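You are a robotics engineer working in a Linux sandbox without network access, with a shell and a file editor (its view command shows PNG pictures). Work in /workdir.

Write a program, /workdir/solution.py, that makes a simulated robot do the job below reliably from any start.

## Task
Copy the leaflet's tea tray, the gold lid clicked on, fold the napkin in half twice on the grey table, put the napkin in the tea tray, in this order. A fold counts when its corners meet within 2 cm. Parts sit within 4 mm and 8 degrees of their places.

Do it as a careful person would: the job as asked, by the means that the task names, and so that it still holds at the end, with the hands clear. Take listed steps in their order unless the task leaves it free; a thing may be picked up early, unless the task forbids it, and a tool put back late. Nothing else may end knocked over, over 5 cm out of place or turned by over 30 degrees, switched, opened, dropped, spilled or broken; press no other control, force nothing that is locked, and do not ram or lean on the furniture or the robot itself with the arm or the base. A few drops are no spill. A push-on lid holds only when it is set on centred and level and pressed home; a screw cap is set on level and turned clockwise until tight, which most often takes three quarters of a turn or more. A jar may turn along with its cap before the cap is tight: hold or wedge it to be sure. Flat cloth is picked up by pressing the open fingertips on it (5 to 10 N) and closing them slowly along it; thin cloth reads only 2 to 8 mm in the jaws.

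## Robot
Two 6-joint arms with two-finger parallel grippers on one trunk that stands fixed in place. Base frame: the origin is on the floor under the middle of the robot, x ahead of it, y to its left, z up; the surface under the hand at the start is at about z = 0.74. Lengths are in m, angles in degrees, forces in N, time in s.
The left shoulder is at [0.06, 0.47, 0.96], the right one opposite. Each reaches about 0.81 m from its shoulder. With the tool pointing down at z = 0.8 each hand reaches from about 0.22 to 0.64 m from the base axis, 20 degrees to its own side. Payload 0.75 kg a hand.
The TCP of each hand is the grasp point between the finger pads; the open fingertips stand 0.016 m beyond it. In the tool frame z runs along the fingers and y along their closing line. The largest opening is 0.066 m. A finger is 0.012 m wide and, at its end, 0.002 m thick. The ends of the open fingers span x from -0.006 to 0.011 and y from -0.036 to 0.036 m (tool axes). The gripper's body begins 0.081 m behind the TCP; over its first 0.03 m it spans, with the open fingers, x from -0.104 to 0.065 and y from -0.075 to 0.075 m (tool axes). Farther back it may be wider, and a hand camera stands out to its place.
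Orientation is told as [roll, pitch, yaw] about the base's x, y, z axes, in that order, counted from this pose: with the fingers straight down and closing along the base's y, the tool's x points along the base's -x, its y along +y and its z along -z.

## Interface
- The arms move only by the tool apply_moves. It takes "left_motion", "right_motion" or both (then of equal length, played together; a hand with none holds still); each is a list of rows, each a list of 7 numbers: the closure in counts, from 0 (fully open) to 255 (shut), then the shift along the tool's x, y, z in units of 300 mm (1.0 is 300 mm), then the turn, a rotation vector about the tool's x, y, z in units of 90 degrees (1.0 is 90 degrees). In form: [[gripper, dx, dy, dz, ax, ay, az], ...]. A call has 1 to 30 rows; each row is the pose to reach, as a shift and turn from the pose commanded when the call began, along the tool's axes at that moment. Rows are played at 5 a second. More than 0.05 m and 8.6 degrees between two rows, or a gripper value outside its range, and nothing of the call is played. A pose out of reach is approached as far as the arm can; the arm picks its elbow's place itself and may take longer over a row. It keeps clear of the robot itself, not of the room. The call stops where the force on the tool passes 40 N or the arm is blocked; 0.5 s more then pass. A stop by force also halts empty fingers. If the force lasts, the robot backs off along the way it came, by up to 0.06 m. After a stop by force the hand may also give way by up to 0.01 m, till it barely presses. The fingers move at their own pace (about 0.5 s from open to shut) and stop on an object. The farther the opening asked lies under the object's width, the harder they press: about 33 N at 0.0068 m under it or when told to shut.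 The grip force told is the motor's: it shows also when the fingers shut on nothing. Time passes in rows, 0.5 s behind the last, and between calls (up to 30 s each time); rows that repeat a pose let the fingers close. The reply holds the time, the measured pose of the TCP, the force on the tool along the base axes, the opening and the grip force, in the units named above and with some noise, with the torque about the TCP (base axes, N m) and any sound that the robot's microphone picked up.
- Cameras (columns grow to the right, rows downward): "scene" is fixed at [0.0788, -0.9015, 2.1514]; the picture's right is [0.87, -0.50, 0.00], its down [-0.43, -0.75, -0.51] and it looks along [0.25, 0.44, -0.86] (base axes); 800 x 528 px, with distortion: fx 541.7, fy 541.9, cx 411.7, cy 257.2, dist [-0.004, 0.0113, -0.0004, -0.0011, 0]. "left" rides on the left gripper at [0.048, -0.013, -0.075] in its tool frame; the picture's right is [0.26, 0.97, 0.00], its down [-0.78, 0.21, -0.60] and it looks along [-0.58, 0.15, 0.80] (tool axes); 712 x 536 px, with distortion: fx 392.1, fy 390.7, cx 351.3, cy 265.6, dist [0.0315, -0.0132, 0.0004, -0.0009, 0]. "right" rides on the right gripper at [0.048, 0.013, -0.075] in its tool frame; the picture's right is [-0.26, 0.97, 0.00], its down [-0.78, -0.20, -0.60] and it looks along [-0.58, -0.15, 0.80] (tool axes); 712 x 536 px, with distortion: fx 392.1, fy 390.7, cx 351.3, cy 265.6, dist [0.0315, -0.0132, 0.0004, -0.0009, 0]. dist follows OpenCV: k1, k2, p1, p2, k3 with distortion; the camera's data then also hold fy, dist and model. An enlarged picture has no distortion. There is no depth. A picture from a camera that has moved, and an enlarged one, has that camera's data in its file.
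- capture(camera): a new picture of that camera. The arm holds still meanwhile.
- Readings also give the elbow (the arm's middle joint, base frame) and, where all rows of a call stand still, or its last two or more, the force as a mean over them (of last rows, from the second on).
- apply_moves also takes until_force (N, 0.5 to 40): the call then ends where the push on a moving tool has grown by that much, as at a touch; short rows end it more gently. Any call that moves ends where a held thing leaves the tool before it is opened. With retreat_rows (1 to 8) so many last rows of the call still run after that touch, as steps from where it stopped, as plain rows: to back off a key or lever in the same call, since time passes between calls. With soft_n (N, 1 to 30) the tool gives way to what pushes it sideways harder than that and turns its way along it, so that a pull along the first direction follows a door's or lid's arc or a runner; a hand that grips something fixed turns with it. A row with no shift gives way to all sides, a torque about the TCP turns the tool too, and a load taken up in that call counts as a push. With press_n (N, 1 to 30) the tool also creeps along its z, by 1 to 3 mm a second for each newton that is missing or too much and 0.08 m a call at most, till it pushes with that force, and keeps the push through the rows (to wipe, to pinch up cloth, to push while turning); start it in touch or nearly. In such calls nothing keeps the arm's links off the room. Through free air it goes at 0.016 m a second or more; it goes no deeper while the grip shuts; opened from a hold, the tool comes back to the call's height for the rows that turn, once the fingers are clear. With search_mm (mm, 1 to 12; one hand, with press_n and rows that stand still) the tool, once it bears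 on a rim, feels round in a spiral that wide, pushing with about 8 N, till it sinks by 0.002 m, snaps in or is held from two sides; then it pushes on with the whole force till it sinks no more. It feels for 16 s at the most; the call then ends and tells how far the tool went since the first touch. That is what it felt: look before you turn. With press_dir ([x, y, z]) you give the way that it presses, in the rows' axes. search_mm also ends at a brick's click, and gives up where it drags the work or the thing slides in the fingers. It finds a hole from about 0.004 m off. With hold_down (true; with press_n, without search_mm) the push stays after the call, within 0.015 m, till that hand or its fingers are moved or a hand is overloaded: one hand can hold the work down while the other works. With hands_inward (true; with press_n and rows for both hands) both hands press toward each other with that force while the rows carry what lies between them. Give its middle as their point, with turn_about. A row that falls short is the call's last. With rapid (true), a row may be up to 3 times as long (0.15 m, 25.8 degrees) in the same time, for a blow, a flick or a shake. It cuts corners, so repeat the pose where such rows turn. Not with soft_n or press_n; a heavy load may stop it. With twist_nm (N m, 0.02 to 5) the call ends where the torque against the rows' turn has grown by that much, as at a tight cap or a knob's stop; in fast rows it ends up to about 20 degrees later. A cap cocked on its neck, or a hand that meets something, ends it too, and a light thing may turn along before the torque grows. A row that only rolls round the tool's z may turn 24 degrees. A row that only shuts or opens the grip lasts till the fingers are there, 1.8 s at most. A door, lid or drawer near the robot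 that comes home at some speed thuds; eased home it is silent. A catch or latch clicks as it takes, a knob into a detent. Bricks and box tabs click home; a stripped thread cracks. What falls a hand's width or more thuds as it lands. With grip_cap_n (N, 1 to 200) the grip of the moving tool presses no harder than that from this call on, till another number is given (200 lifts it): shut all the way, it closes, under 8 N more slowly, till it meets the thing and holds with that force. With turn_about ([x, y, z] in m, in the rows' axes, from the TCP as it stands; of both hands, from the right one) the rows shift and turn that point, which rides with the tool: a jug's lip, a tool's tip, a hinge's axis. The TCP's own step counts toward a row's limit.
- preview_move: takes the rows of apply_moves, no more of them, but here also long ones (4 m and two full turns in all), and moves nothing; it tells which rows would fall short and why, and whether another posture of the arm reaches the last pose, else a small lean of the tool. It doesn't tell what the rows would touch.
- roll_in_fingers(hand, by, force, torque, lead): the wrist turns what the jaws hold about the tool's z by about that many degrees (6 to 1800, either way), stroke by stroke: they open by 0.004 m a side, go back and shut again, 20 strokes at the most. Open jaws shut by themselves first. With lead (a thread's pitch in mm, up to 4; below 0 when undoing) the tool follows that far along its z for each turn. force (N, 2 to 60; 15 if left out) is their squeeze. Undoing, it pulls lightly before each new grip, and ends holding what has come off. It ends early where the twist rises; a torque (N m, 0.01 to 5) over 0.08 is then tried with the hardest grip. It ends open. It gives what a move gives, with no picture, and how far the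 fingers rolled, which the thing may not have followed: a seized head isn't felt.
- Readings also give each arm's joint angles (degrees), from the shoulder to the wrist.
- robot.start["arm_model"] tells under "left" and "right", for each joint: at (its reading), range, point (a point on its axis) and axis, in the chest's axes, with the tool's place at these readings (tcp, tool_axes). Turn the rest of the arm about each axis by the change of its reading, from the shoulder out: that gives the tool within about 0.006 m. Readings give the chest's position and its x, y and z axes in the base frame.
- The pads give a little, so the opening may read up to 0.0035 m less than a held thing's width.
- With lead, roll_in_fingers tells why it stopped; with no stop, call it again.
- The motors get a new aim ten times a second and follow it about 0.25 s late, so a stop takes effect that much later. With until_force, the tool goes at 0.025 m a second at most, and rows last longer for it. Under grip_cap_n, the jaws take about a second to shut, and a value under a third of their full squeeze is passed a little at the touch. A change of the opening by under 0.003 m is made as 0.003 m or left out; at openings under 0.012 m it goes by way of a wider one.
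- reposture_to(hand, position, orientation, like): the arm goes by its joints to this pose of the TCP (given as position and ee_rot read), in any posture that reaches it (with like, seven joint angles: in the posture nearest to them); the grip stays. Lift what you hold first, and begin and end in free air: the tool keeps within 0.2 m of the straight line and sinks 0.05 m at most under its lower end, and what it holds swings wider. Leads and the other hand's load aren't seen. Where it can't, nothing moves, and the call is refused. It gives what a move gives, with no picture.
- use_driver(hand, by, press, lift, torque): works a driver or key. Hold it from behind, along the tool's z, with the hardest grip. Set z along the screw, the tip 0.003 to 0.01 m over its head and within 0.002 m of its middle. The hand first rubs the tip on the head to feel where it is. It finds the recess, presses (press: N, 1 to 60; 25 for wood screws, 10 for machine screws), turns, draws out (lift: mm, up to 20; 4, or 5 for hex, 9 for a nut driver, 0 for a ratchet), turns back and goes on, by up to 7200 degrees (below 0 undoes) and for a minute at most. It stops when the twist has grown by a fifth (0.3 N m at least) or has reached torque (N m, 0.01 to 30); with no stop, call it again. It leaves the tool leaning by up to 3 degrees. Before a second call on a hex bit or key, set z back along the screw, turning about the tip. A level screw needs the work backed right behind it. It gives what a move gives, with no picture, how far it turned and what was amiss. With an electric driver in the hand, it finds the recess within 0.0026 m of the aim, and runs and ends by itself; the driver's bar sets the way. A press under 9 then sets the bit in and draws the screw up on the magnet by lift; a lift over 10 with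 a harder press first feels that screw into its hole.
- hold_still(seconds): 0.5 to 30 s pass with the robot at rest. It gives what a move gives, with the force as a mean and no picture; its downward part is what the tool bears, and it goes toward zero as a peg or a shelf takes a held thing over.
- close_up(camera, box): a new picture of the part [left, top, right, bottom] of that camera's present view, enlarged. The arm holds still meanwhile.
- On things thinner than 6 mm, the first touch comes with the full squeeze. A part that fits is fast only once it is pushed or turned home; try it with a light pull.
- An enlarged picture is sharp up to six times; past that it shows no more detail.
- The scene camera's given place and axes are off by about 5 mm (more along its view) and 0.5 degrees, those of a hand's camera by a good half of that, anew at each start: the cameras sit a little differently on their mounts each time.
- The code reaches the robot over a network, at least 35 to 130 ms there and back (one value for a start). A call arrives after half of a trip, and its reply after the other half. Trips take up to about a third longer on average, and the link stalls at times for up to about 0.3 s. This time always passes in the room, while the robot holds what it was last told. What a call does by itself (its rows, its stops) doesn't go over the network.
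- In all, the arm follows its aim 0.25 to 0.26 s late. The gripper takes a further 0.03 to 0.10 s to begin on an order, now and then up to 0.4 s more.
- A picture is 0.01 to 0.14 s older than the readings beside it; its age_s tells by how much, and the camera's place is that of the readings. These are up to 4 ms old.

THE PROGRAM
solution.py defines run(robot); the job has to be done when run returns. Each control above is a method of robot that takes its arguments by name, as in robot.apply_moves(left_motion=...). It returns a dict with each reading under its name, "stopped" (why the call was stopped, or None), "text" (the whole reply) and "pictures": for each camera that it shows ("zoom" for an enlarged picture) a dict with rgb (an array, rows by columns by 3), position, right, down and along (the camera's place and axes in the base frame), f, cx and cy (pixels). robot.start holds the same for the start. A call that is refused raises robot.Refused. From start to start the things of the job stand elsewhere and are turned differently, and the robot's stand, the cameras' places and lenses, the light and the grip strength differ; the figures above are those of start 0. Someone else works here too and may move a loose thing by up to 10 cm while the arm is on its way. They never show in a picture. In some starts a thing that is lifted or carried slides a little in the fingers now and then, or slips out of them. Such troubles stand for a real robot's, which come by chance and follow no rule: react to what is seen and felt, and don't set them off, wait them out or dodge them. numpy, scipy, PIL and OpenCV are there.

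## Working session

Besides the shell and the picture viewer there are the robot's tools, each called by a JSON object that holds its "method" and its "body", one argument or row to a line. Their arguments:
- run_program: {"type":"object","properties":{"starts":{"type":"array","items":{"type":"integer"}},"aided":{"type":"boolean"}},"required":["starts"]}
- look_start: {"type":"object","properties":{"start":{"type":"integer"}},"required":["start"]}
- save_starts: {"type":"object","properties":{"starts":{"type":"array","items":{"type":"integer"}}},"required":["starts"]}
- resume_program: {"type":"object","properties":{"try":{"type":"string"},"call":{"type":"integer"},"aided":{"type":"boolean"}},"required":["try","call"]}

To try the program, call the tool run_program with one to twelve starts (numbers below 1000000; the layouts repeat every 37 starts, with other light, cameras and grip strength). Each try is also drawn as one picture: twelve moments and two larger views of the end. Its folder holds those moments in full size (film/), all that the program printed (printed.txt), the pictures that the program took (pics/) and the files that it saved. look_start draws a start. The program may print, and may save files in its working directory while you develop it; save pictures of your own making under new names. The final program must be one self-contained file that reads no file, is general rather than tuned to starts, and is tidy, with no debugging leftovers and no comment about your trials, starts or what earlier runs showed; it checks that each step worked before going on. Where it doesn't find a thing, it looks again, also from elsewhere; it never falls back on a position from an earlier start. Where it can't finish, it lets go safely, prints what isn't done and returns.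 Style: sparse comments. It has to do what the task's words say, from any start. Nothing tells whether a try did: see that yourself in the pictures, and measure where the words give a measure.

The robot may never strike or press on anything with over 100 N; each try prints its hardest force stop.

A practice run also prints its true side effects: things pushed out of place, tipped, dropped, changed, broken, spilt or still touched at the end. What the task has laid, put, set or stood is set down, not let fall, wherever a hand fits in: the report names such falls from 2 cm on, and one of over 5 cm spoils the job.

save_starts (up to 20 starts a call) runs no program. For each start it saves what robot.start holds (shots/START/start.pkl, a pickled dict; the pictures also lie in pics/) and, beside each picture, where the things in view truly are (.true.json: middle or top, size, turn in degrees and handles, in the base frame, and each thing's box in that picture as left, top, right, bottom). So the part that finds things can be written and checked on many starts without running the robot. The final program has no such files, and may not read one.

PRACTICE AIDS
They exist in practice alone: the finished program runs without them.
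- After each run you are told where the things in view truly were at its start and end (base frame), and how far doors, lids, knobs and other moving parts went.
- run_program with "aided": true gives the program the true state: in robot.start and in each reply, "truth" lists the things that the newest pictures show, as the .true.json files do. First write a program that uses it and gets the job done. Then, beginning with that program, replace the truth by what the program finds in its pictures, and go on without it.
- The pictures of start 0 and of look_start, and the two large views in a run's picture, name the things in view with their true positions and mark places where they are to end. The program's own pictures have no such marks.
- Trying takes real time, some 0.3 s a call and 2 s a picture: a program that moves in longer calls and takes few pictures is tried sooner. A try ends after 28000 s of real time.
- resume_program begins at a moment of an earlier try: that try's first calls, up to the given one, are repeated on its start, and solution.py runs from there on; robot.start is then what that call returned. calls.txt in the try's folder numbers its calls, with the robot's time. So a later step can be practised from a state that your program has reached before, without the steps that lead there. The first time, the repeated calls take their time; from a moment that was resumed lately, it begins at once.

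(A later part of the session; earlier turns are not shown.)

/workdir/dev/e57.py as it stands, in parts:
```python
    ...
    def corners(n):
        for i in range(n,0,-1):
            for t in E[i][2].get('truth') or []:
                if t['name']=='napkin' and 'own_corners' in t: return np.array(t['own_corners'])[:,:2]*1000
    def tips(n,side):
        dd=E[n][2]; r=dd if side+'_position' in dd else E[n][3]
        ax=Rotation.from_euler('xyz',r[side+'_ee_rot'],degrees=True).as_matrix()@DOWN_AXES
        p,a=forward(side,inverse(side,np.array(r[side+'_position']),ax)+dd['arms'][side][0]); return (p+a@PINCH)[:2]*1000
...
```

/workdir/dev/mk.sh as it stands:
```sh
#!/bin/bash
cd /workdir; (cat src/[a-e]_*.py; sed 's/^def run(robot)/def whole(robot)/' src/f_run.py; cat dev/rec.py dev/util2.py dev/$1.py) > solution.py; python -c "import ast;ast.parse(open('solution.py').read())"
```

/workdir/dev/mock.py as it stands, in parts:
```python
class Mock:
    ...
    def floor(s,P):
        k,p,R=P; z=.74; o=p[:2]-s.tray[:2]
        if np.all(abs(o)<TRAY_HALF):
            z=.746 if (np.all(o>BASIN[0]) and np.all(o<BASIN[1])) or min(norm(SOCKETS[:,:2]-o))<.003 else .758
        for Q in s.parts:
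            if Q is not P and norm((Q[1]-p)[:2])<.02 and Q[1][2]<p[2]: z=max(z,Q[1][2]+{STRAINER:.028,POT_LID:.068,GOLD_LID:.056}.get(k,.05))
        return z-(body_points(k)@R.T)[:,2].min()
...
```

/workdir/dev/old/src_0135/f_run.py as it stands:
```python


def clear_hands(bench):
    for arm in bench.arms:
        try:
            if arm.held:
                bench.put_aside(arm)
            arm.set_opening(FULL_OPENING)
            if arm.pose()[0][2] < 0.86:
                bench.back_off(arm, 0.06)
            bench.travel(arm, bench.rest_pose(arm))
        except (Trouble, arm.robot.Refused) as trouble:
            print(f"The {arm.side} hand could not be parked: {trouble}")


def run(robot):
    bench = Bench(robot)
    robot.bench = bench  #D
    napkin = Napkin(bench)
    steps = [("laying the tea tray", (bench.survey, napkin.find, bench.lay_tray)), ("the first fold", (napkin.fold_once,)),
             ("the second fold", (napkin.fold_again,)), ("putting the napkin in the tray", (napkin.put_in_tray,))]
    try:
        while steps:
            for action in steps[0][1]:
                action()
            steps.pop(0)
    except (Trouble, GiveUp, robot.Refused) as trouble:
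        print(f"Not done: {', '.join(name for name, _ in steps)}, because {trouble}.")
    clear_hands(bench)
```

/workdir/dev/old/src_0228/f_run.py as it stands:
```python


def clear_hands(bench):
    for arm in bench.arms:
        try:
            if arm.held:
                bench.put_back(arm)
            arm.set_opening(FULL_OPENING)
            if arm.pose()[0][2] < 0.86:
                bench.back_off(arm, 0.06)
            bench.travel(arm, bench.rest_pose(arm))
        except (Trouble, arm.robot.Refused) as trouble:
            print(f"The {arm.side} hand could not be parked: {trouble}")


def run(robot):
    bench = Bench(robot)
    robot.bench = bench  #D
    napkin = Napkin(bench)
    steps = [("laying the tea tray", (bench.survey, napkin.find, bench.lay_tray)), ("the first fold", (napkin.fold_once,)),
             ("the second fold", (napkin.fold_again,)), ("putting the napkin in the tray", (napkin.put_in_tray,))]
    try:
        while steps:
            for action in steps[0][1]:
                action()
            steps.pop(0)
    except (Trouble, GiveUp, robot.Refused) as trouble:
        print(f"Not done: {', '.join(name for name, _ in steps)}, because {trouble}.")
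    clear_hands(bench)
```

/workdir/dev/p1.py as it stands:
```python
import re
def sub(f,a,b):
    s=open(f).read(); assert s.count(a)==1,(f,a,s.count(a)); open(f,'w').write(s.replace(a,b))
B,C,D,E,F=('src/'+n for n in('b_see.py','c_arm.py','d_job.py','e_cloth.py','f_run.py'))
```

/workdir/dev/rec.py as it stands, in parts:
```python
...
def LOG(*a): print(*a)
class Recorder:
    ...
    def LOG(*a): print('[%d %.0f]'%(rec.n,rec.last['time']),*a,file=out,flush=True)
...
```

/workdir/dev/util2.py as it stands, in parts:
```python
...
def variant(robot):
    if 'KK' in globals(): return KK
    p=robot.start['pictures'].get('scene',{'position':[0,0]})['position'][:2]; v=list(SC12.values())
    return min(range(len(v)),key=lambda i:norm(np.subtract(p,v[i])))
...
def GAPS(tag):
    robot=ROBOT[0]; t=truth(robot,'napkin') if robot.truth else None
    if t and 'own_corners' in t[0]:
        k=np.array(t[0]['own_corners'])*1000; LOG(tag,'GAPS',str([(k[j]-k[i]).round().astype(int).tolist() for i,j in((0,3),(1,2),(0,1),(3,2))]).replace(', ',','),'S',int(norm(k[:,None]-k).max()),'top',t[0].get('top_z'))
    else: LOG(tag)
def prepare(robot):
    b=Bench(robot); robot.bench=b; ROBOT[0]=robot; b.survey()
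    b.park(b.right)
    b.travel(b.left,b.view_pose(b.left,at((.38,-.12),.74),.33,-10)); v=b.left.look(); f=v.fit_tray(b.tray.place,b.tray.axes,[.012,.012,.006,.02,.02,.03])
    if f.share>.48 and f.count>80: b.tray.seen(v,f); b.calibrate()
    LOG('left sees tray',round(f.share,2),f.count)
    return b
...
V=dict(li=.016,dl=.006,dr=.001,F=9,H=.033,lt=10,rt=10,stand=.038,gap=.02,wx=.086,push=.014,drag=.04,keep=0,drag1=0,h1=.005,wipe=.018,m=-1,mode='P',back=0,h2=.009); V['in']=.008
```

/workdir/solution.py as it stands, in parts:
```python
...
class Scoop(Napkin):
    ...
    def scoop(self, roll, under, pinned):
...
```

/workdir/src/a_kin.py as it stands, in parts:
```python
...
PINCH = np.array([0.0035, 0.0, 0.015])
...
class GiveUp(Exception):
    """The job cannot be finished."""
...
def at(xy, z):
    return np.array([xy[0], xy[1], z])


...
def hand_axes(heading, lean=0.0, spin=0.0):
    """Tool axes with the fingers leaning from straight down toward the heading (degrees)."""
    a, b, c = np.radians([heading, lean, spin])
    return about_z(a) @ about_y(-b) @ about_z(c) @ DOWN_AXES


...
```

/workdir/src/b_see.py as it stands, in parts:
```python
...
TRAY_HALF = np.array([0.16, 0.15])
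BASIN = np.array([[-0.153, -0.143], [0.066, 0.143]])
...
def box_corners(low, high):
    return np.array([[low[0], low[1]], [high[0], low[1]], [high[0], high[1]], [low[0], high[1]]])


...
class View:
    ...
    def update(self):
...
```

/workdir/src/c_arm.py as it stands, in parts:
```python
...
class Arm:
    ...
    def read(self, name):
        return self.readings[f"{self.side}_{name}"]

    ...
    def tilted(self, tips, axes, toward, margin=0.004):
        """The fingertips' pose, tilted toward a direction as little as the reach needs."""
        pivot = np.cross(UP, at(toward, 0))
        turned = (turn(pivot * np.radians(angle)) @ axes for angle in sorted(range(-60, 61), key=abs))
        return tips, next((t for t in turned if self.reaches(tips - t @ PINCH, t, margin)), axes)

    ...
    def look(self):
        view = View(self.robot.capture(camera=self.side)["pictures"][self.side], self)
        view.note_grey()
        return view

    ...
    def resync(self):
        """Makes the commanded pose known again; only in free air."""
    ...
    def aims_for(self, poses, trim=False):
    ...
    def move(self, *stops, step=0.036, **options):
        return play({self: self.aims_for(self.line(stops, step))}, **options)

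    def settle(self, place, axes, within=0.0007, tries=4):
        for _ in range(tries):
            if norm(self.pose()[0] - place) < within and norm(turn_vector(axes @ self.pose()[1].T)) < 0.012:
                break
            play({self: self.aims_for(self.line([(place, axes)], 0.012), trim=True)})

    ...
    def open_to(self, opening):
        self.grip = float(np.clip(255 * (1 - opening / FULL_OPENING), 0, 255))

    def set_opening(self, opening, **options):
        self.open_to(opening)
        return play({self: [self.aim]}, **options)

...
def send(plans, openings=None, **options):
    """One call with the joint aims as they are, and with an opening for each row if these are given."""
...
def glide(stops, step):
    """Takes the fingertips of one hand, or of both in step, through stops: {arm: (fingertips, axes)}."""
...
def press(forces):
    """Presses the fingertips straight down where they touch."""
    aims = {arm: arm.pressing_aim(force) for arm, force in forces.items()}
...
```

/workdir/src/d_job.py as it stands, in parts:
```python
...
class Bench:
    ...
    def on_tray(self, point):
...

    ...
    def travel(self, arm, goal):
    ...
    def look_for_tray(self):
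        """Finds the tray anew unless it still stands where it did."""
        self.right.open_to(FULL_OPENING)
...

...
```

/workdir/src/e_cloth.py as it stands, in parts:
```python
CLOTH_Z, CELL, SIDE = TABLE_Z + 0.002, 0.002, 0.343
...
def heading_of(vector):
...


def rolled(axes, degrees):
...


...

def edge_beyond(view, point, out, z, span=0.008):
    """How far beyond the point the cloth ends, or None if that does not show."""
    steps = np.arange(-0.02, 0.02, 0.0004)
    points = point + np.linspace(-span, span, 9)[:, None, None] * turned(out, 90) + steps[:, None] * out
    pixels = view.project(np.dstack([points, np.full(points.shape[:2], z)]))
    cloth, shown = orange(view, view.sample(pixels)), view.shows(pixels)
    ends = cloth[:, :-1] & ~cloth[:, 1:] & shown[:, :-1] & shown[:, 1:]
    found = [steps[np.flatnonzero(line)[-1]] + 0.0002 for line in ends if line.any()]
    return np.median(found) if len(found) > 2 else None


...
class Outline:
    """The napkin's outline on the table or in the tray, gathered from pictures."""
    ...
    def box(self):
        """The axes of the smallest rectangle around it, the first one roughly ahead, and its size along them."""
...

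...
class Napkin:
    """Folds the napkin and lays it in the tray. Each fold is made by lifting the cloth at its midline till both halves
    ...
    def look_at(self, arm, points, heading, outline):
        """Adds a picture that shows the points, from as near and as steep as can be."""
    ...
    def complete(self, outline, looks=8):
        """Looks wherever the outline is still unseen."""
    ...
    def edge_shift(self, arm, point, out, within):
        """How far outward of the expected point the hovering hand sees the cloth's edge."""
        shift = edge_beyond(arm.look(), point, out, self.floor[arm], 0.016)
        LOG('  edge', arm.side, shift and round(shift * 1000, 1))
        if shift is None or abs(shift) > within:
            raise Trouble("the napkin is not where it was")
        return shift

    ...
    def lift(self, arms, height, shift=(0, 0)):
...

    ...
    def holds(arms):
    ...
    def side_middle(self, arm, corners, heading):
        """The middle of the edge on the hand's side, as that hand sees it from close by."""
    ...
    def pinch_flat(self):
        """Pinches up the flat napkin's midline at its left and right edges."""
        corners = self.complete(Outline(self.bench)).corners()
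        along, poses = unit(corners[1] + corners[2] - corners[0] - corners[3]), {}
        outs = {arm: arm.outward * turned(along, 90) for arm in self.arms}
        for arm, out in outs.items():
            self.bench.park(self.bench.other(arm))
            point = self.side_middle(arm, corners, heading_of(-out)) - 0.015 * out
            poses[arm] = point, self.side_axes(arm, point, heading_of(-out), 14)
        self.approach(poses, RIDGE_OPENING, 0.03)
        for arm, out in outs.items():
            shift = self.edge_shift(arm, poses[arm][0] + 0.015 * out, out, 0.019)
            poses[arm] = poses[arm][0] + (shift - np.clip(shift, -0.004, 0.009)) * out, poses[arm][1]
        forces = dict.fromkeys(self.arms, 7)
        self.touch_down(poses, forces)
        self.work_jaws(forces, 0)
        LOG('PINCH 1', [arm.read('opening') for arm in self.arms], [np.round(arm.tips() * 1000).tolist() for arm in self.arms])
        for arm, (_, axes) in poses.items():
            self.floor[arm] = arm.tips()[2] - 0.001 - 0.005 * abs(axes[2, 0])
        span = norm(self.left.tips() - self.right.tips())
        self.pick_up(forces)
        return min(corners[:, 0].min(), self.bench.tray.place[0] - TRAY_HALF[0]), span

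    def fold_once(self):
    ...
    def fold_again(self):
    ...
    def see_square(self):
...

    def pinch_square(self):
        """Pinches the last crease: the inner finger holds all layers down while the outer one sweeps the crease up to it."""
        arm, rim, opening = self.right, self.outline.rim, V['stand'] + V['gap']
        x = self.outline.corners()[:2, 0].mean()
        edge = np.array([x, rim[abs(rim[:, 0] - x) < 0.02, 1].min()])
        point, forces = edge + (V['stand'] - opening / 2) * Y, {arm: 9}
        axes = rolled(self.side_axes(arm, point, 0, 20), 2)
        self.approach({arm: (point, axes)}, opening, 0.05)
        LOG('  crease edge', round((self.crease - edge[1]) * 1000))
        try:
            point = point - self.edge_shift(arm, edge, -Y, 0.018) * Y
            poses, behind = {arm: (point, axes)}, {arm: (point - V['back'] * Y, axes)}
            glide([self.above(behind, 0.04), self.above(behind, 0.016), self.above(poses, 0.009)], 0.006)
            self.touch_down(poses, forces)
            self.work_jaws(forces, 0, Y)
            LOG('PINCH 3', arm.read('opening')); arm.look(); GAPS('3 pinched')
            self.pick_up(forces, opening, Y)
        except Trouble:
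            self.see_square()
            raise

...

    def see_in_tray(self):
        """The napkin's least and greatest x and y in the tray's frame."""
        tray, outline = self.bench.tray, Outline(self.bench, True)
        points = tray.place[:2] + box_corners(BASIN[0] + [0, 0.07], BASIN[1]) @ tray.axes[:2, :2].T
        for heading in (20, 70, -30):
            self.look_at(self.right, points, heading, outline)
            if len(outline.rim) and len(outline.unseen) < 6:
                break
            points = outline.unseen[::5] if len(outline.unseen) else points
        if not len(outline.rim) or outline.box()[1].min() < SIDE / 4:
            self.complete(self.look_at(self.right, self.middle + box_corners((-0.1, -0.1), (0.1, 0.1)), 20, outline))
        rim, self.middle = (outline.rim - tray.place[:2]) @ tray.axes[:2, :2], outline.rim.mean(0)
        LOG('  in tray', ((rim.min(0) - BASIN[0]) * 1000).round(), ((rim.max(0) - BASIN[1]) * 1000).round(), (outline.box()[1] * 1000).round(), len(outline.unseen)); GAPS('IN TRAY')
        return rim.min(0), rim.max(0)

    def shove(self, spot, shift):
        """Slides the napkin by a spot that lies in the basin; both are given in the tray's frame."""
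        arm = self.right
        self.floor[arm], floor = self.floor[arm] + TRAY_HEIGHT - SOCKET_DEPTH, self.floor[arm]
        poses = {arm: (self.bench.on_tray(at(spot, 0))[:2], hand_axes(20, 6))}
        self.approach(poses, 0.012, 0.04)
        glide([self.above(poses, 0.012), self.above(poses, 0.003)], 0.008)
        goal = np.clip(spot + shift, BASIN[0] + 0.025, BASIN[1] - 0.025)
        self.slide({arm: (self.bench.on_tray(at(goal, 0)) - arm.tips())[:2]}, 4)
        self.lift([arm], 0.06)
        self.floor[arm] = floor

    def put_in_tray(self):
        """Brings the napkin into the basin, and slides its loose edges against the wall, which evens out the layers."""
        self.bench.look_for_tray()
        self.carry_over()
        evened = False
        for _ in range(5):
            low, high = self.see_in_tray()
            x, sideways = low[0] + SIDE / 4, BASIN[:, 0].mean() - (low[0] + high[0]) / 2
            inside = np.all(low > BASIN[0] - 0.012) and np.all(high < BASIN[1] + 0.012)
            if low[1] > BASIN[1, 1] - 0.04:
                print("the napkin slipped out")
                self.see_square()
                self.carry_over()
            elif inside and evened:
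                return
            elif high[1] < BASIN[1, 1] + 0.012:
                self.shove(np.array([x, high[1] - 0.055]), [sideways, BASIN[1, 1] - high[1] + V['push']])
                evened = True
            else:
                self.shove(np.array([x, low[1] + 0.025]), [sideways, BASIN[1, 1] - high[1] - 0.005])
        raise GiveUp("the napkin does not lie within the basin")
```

```bash
cd /workdir; cp dev/t_c.py dev/t_c55.py; python - <<'E'
exec(open('dev/p1.py').read())
s=open(E).read()
a=s.index("    def pinch_square(self):"); b=s.index("    def see_in_tray(self):")
s=s[:a]+'''    def scoop(self):
        """Takes the last crease from the side, with one finger under it, so that all layers are gripped alike."""
        arm, rim, opening = self.right, self.outline.rim, 0.05
        x = self.outline.corners()[:2, 0].mean()
        edge = np.array([x, rim[abs(rim[:, 0] - x) < 0.02, 1].min() + 0.008])
        axes = rolled(hand_axes(0, 4), 40)

        def pose(ahead, height, width=opening):
            return at(edge + ahead * Y, self.floor[arm] + height) + width / 2 * axes[:, 1] - axes @ PINCH, axes

        arm.open_to(opening)
        self.bench.travel(arm, pose(-0.028, 0.024))
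        arm.resync()
        edge = edge - self.edge_shift(arm, edge, -Y, 0.028) * Y
        arm.move(pose(-0.016, 0.006), step=0.01)
        arm.settle(*pose(-0.015, 0.004), 0.001, 2)
        arm.move(pose(0.002, 0.002), pose(V['under'], -0.001), step=0.005)
        LOG('  under', np.round((arm.pose()[0] - pose(V['under'], 0)[0]) * 1000, 1), arm.read('wrist_force'))
        widths = np.r_[np.linspace(opening, 0.014, 8), 0]
        send({arm: arm.aims_for([pose(V['under'], -0.003, width) for width in np.r_[widths[1:-1], 0.005, 0.004]])}, widths)
        arm.open_to(0)
        LOG('PINCH 3', arm.read('opening'), np.round((arm.tips() - at(edge, self.floor[arm])) * 1000, 1), arm.read('wrist_force'))
        self.lift([arm], 0.02)

    def let_crease_go(self):
        arm = self.right
        arm.set_opening(0.028)
        arm.resync()
        glide([{arm: (arm.tips() + [0, -0.015, 0.03], arm.pose()[1])}, {arm: (arm.tips() + [0, -0.03, 0.06], arm.pose()[1])}], 0.008)

    def carry_over(self):
        """Draws the folded napkin by its last crease over the rim into the basin."""
        self.scoop()
        arm, tray, xs = self.right, self.bench.tray, self.outline.rim[:, 0]
        x = BASIN[:, 0].mean() + 0.004 + np.clip(arm.tips()[0] - (xs.min() + xs.max()) / 2, -0.005, 0.015)

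        def pose(y, height):
            return {arm: arm.tilted(self.bench.on_tray([x, y, height]), tray.axes @ rolled(hand_axes(0, 8), 30), Y)}

        self.lift([arm], 0.035, -0.01 * Y)
        glide([pose(min(TRAY_HALF[1] + 0.03, arm.tips()[1] - tray.place[1] - 0.05), 0.04)], 0.01)
        arm.look(); LOG('HELD', arm.read('opening')); GAPS('3 before')  #D
        if self.holds([arm]):
            glide([pose(0.09, 0.042), pose(-0.03, 0.037), pose(-0.075, 0.025)], 0.01)
            arm.look(); GAPS('3 laid')  #D
        self.let_crease_go()

'''+s[b:]
a=s.index("    def put_in_tray(self):")
s=s[:a]+'''    def put_in_tray(self):
        for _ in range(6):
            self.bench.look_for_tray()
            try:
                self.carry_over()
            except Trouble as trouble:
                print(trouble)
            else:
                if self.settle_in_basin():
                    return
                print("the napkin slipped out")
            self.see_square()
        raise GiveUp("the folded napkin could not be picked up")

    def settle_in_basin(self):
        """Slides the napkin off the rim if need be. False if it has not got into the tray."""
        for _ in range(4):
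            low, high = self.see_in_tray()
            if low[1] > BASIN[1, 1] - 0.04:
                return False
            if np.all(low > BASIN[0] - 0.012) and np.all(high < BASIN[1] + 0.012):
                return True
            self.shove(np.array([low[0] + SIDE / 4, low[1] + 0.03]), BASIN.mean(0) - (low + high) / 2)
        raise GiveUp("the napkin does not lie within the basin")
'''
open(E,'w').write(s)
sub(E,"np.arange(-0.02, 0.02, 0.0004)","np.arange(-within, within, 0.0004)")
sub(E,"def edge_beyond(view, point, out, z, span=0.008):","def edge_beyond(view, point, out, z, within):")
sub(E,"np.linspace(-span, span, 9)","np.linspace(-0.016, 0.016, 9)")
sub(E,"self.floor[arm], 0.016)\n        LOG('  edge'","self.floor[arm], max(within, 0.02))\n        LOG('  edge'")
sub(E,"""            self.look_at(self.right, points, heading, outline)
            if len""","""            self.look_at(self.right, points, heading, outline)
            if len""")
sub(E,"point = self.side_middle(arm, corners, heading_of(-out)) - 0.015 * out","point = self.side_middle(arm, corners, heading_of(-out)) - 0.015 * out + V['o' + arm.side] * along")
E
cat > dev/t_c.py <<'E'
def main(robot):
    k=variant(robot)
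    O=[(-5,0),(-5,-8),(-8,0),(-8,0),(-8,-12),(-11,0),(-11,0),(-11,-15),(-14,0),(6,0),(9,5),(12,0)][k]
    V.update(dl=.007,pre=0,under=(.006,.010)[k%2],oleft=O[0]/1000,oright=O[1]/1000); LOG('VARIANT',O); LOG('DL',V['dl']*1000)
    b=prepare(robot); N=Napkin(b)
    N.fold_once(); N.fold_again(); LOG('TRIAL',V['under']); N.put_in_tray()
E
grep -n "edge_beyond" src/*.py; sed -n '/def fit_tray/,/return/p;/def find_tray/,/return best\|return fit/p' src/b_see.py; grep -n "in_tray" dev/mock.py
```

```text
src/e_cloth.py:26:def edge_beyond(view, point, out, z, within):
src/e_cloth.py:161:        shift = edge_beyond(arm.look(), point, out, self.floor[arm], max(within, 0.02))
    def fit_tray(self, place, axes, spread, things=()):
        return self.fit(tray_edges, place, axes, spread, things, TRAY_TINT)
    def find_tray(self, doubt):
        yaws = np.radians(np.arange(-24, 25, 6))
        outlines = [tray_edges(np.zeros(3), about_z(yaw), UP) for yaw in yaws]
        spread = [0.008, 0.008, 0.3 * doubt, doubt, doubt, 0.04]
        fits = [self.fit_tray(at(place, TABLE_Z), about_z(yaws[i]), spread)
                for place, i in self.likely_places(outlines, TABLE_Z + TRAY_HEIGHT, (0.3, -0.7), (0.7, 0), 0.003, 0.005, 5)]
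        return max(fits, key=lambda fit: (fit.share - 0.4) * fit.count, default=None)


class Thing:
    """A part or the tray at one resting place, with every look that the hands have had at it there."""

    def __init__(self, kind, z=TABLE_Z):
        self.kind, self.z, self.looks = kind, z, []
        self.mark = np.array([0, 0, kind.rings[0][1] if kind else TRAY_HEIGHT])
        self.place, self.axes, self.axis = np.zeros(3), np.eye(3), UP

    def seen(self, view, fit):
        self.looks.append((view.arm, view.joints, relative(view.tool, (fit.place + fit.axes @ self.mark, fit.axes))))
        self.place, self.axes, self.axis = fit.place, fit.axes, fit.axis

    def last_seen(self):
        """Its pose by the last look alone: right for that hand, near where it looked from."""
        arm, joints, local = self.looks[-1]
        place, axes = compose(forward(arm.side, joints + arm.bias), local)
        return place - (axes @ self.mark if self.kind is None else self.mark), axes


def calibrate(arms, things):
    """Finds the joints' offsets with which all looks at each thing agree and put it level at its known height."""
    things = [thing for thing in things if thing.looks]
    for sweep in range(4):
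        size = 12 + 3 * len(things)
        normal, pull = np.diag([1 / BIAS_SPREAD ** 2] * 12 + [1e-3] * (size - 12)), np.zeros(size)
        pull[:12] = -np.concatenate([arm.bias for arm in arms]) / BIAS_SPREAD ** 2
        for k, thing in enumerate(things):
            yaw = np.arctan2(thing.axes[1, 0], thing.axes[0, 0])
            for arm, joints, local in thing.looks:
                tool = forward(arm.side, joints + arm.bias)
                (place, axes), (eye, _) = compose(tool, local), compose(tool, arm.camera)
                points, pivots = joint_axes(arm.side, joints + arm.bias)
                slopes, first = np.zeros((6, size)), 6 * arms.index(arm)
                slopes[:, first:first + 6] = np.c_[np.cross(pivots, place - points), pivots].T
                slopes[[0, 1, 5], 12 + 3 * k + np.arange(3)] = -1
                miss = np.r_[place - at(thing.place, thing.z + thing.mark[2]), turn_vector(axes @ about_z(-yaw))]
                distance, ray = norm(place - eye), unit(place - eye)
                across = 0.001 + 0.005 * distance
                weights = np.zeros((6, 6))
                weights[:3, :3] = np.linalg.inv(across ** 2 * np.eye(3) + np.outer(ray, ray) * (0.05 * distance ** 2) ** 2 * bool(thing.kind))
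                weights[3:, 3:] = np.eye(3) / 0.007 ** 2 * (thing.kind is None)
                weights /= 1 + (miss @ weights @ miss / 12 if sweep else 0)
                normal += slopes.T @ weights @ slopes
                pull -= slopes.T @ weights @ miss
        change = np.linalg.solve(normal, pull)
        for i, arm in enumerate(arms):
            arm.bias = arm.bias + change[6 * i:6 * i + 6]
        for thing, (x, y, yaw) in zip(things, change[12:].reshape(-1, 3)):
            thing.place, thing.axis = at(thing.place[:2] + [x, y], thing.z), UP
            thing.axes = about_z(np.arctan2(thing.axes[1, 0], thing.axes[0, 0]) + yaw)
84:        if getattr(s,'in_tray',0): poly(s.nap,(225,130,60))
```

```bash
cd /workdir; python - <<'E'
exec(open('dev/p1.py').read())
s=open(E).read()
a=s.index("        axes = rolled(hand_axes(0, 4), 40)"); b=s.index("        LOG('PINCH 3'")
s=s[:a]+'''        axes, floor = rolled(hand_axes(0, 4), 40), self.floor[arm]

        def pose(ahead, height, width=opening):
            return at(edge + ahead * Y, floor + height) + width / 2 * axes[:, 1] - axes @ PINCH, axes

        arm.open_to(opening)
        self.bench.travel(arm, pose(-0.028, 0.026))
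        arm.resync()
        edge = edge - self.edge_shift(arm, edge, -Y, 0.028) * Y
        arm.move(pose(-0.016, 0.008), step=0.01)
        arm.settle(*pose(-0.015, 0.006), 0.001, 2)
        arm.move(pose(-0.014, -0.001), step=0.003)
        press({arm: 3})
        floor += (arm.pose()[0] - pose(0, 0)[0])[2]
        arm.move(pose(-0.012, 0.002), pose(V['under'], 0.001), step=0.005)
        LOG('  under', round((floor - self.floor[arm]) * 1000, 1), np.round((arm.pose()[0] - pose(V['under'], 0)[0]) * 1000, 1), arm.read('wrist_force'))
        widths = np.r_[np.linspace(opening, 0.014, 8), 0]
        arm.resync()
        send({arm: arm.aims_for([pose(V['under'], -0.002, width) for width in np.r_[widths[1:-1], 0.005, 0.004]])}, widths)
        arm.open_to(0)
'''+s[b:]
a=s.index("    def see_in_tray(self):"); b=s.index("    def shove(self")
s=s[:a]+'''    def see_in_tray(self):
        tray, outline = self.bench.tray, Outline(self.bench, True)
        points = tray.place[:2] + box_corners(BASIN[0], BASIN[1] - [0, 0.03]) @ tray.axes[:2, :2].T
        for heading in (20, 70, -30):
            self.look_at(self.right, points, heading, outline)
            if len(outline.rim) and len(outline.unseen) < 6:
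                break
            points = outline.unseen[::5] if len(outline.unseen) else points
        if not len(outline.rim) or outline.box()[1].min() < SIDE / 4:
            self.complete(self.look_at(self.right, self.middle + box_corners((-0.1, -0.1), (0.1, 0.1)), 20, outline))
        self.outline, self.middle = outline, outline.rim.mean(0)
        LOG('  in tray', ((self.extent() - BASIN) * 1000).round().tolist(), (outline.box()[1] * 1000).round(), len(outline.unseen)); GAPS('IN TRAY')

    def extent(self):
        """The napkin's least and greatest x and y in the tray's frame."""
        rim = (self.outline.rim - self.bench.tray.place[:2]) @ self.bench.tray.axes[:2, :2]
        return np.array([rim.min(0), rim.max(0)])

'''+s[b:]
open(E,'w').write(s)
sub(E,"""            low, high = self.see_in_tray()
            if low[1] > BASIN[1, 1] - 0.04:
                return False
            if np.all(low > BASIN[0] - 0.012) and np.all(high < BASIN[1] + 0.012):
                return True
""","""            self.see_in_tray()
            self.bench.look_for_tray()
            low, high = self.extent()
            if low[1] > BASIN[1, 1] - 0.04:
                return False
            if np.all(low > BASIN[0] - 0.012) and np.all(high < BASIN[1] + 0.012):
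                return True
""")
sub(E,"        arm.resync()\n        send({arm: arm.aims_for([pose(V['under']","        send({arm: arm.aims_for([pose(V['under']")
E
K=4 python dev/m5.py 49 t_c 2>&1 | tail -22
```

```text
[58 134]   inset [5.6 4.8]
[64 140]   inset [8.8 8. ]
[64 140]   pressed [[-5.4, 5.2], [-3.5, -11.0]]
[66 146] 2 pinched
[66 146]   notch [9. 9. 0. 0. 0. 0. 0.] [0.002, 0.002] [[-9.1, 9.0], [-3.5, -11.0]]
[69 157] 2 hang0
[72 170] 2 laid
[74 174] 2 down
[81 194]   square [172. 172.] [[268.0, -20.0], [438.0, -18.0], [436.0, 152.0], [266.0, 150.0]]
[81 194] FOLD 2
[81 194] TRIAL 0.006
[83 196]     tray fit 0.84 340 [-0.2  0.2  0.2]
[85 200]   edge right 9.0
[90 207]   under 2.4 [-0. -0.  1.] [0, 0, 0]
[91 209] PINCH 3 0.002 [-0.8  6.5  7. ] [0, 0, 0]
[95 215] HELD 0.002
[95 215] 3 before
[97 222] 3 laid
[103 232]   in tray [[26.0, 57.0], [-21.0, -57.0]] [172. 172.] 0
[103 232] IN TRAY
[105 236]     tray fit 0.84 340 [-0.1 -0.   0.3]
real 21 sim 236 calls 105 [('cup', [-138.0, 813.0, 0.0]), ('cup', [202.0, 628.0, 0.0]), ('honey pot', [288.0, 591.0, 0.0]), ('pot lid', [-156.0, 678.0, 0.0]), ('caddy', [-12.0, 768.0, 0.0]), ('strainer', [24.0, 861.0, 0.0]), ('gold lid', [60.0, 684.0, 0.0])]
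```

```bash
cd /workdir; dev/mk.sh t_c
```

```text
(no output)
```

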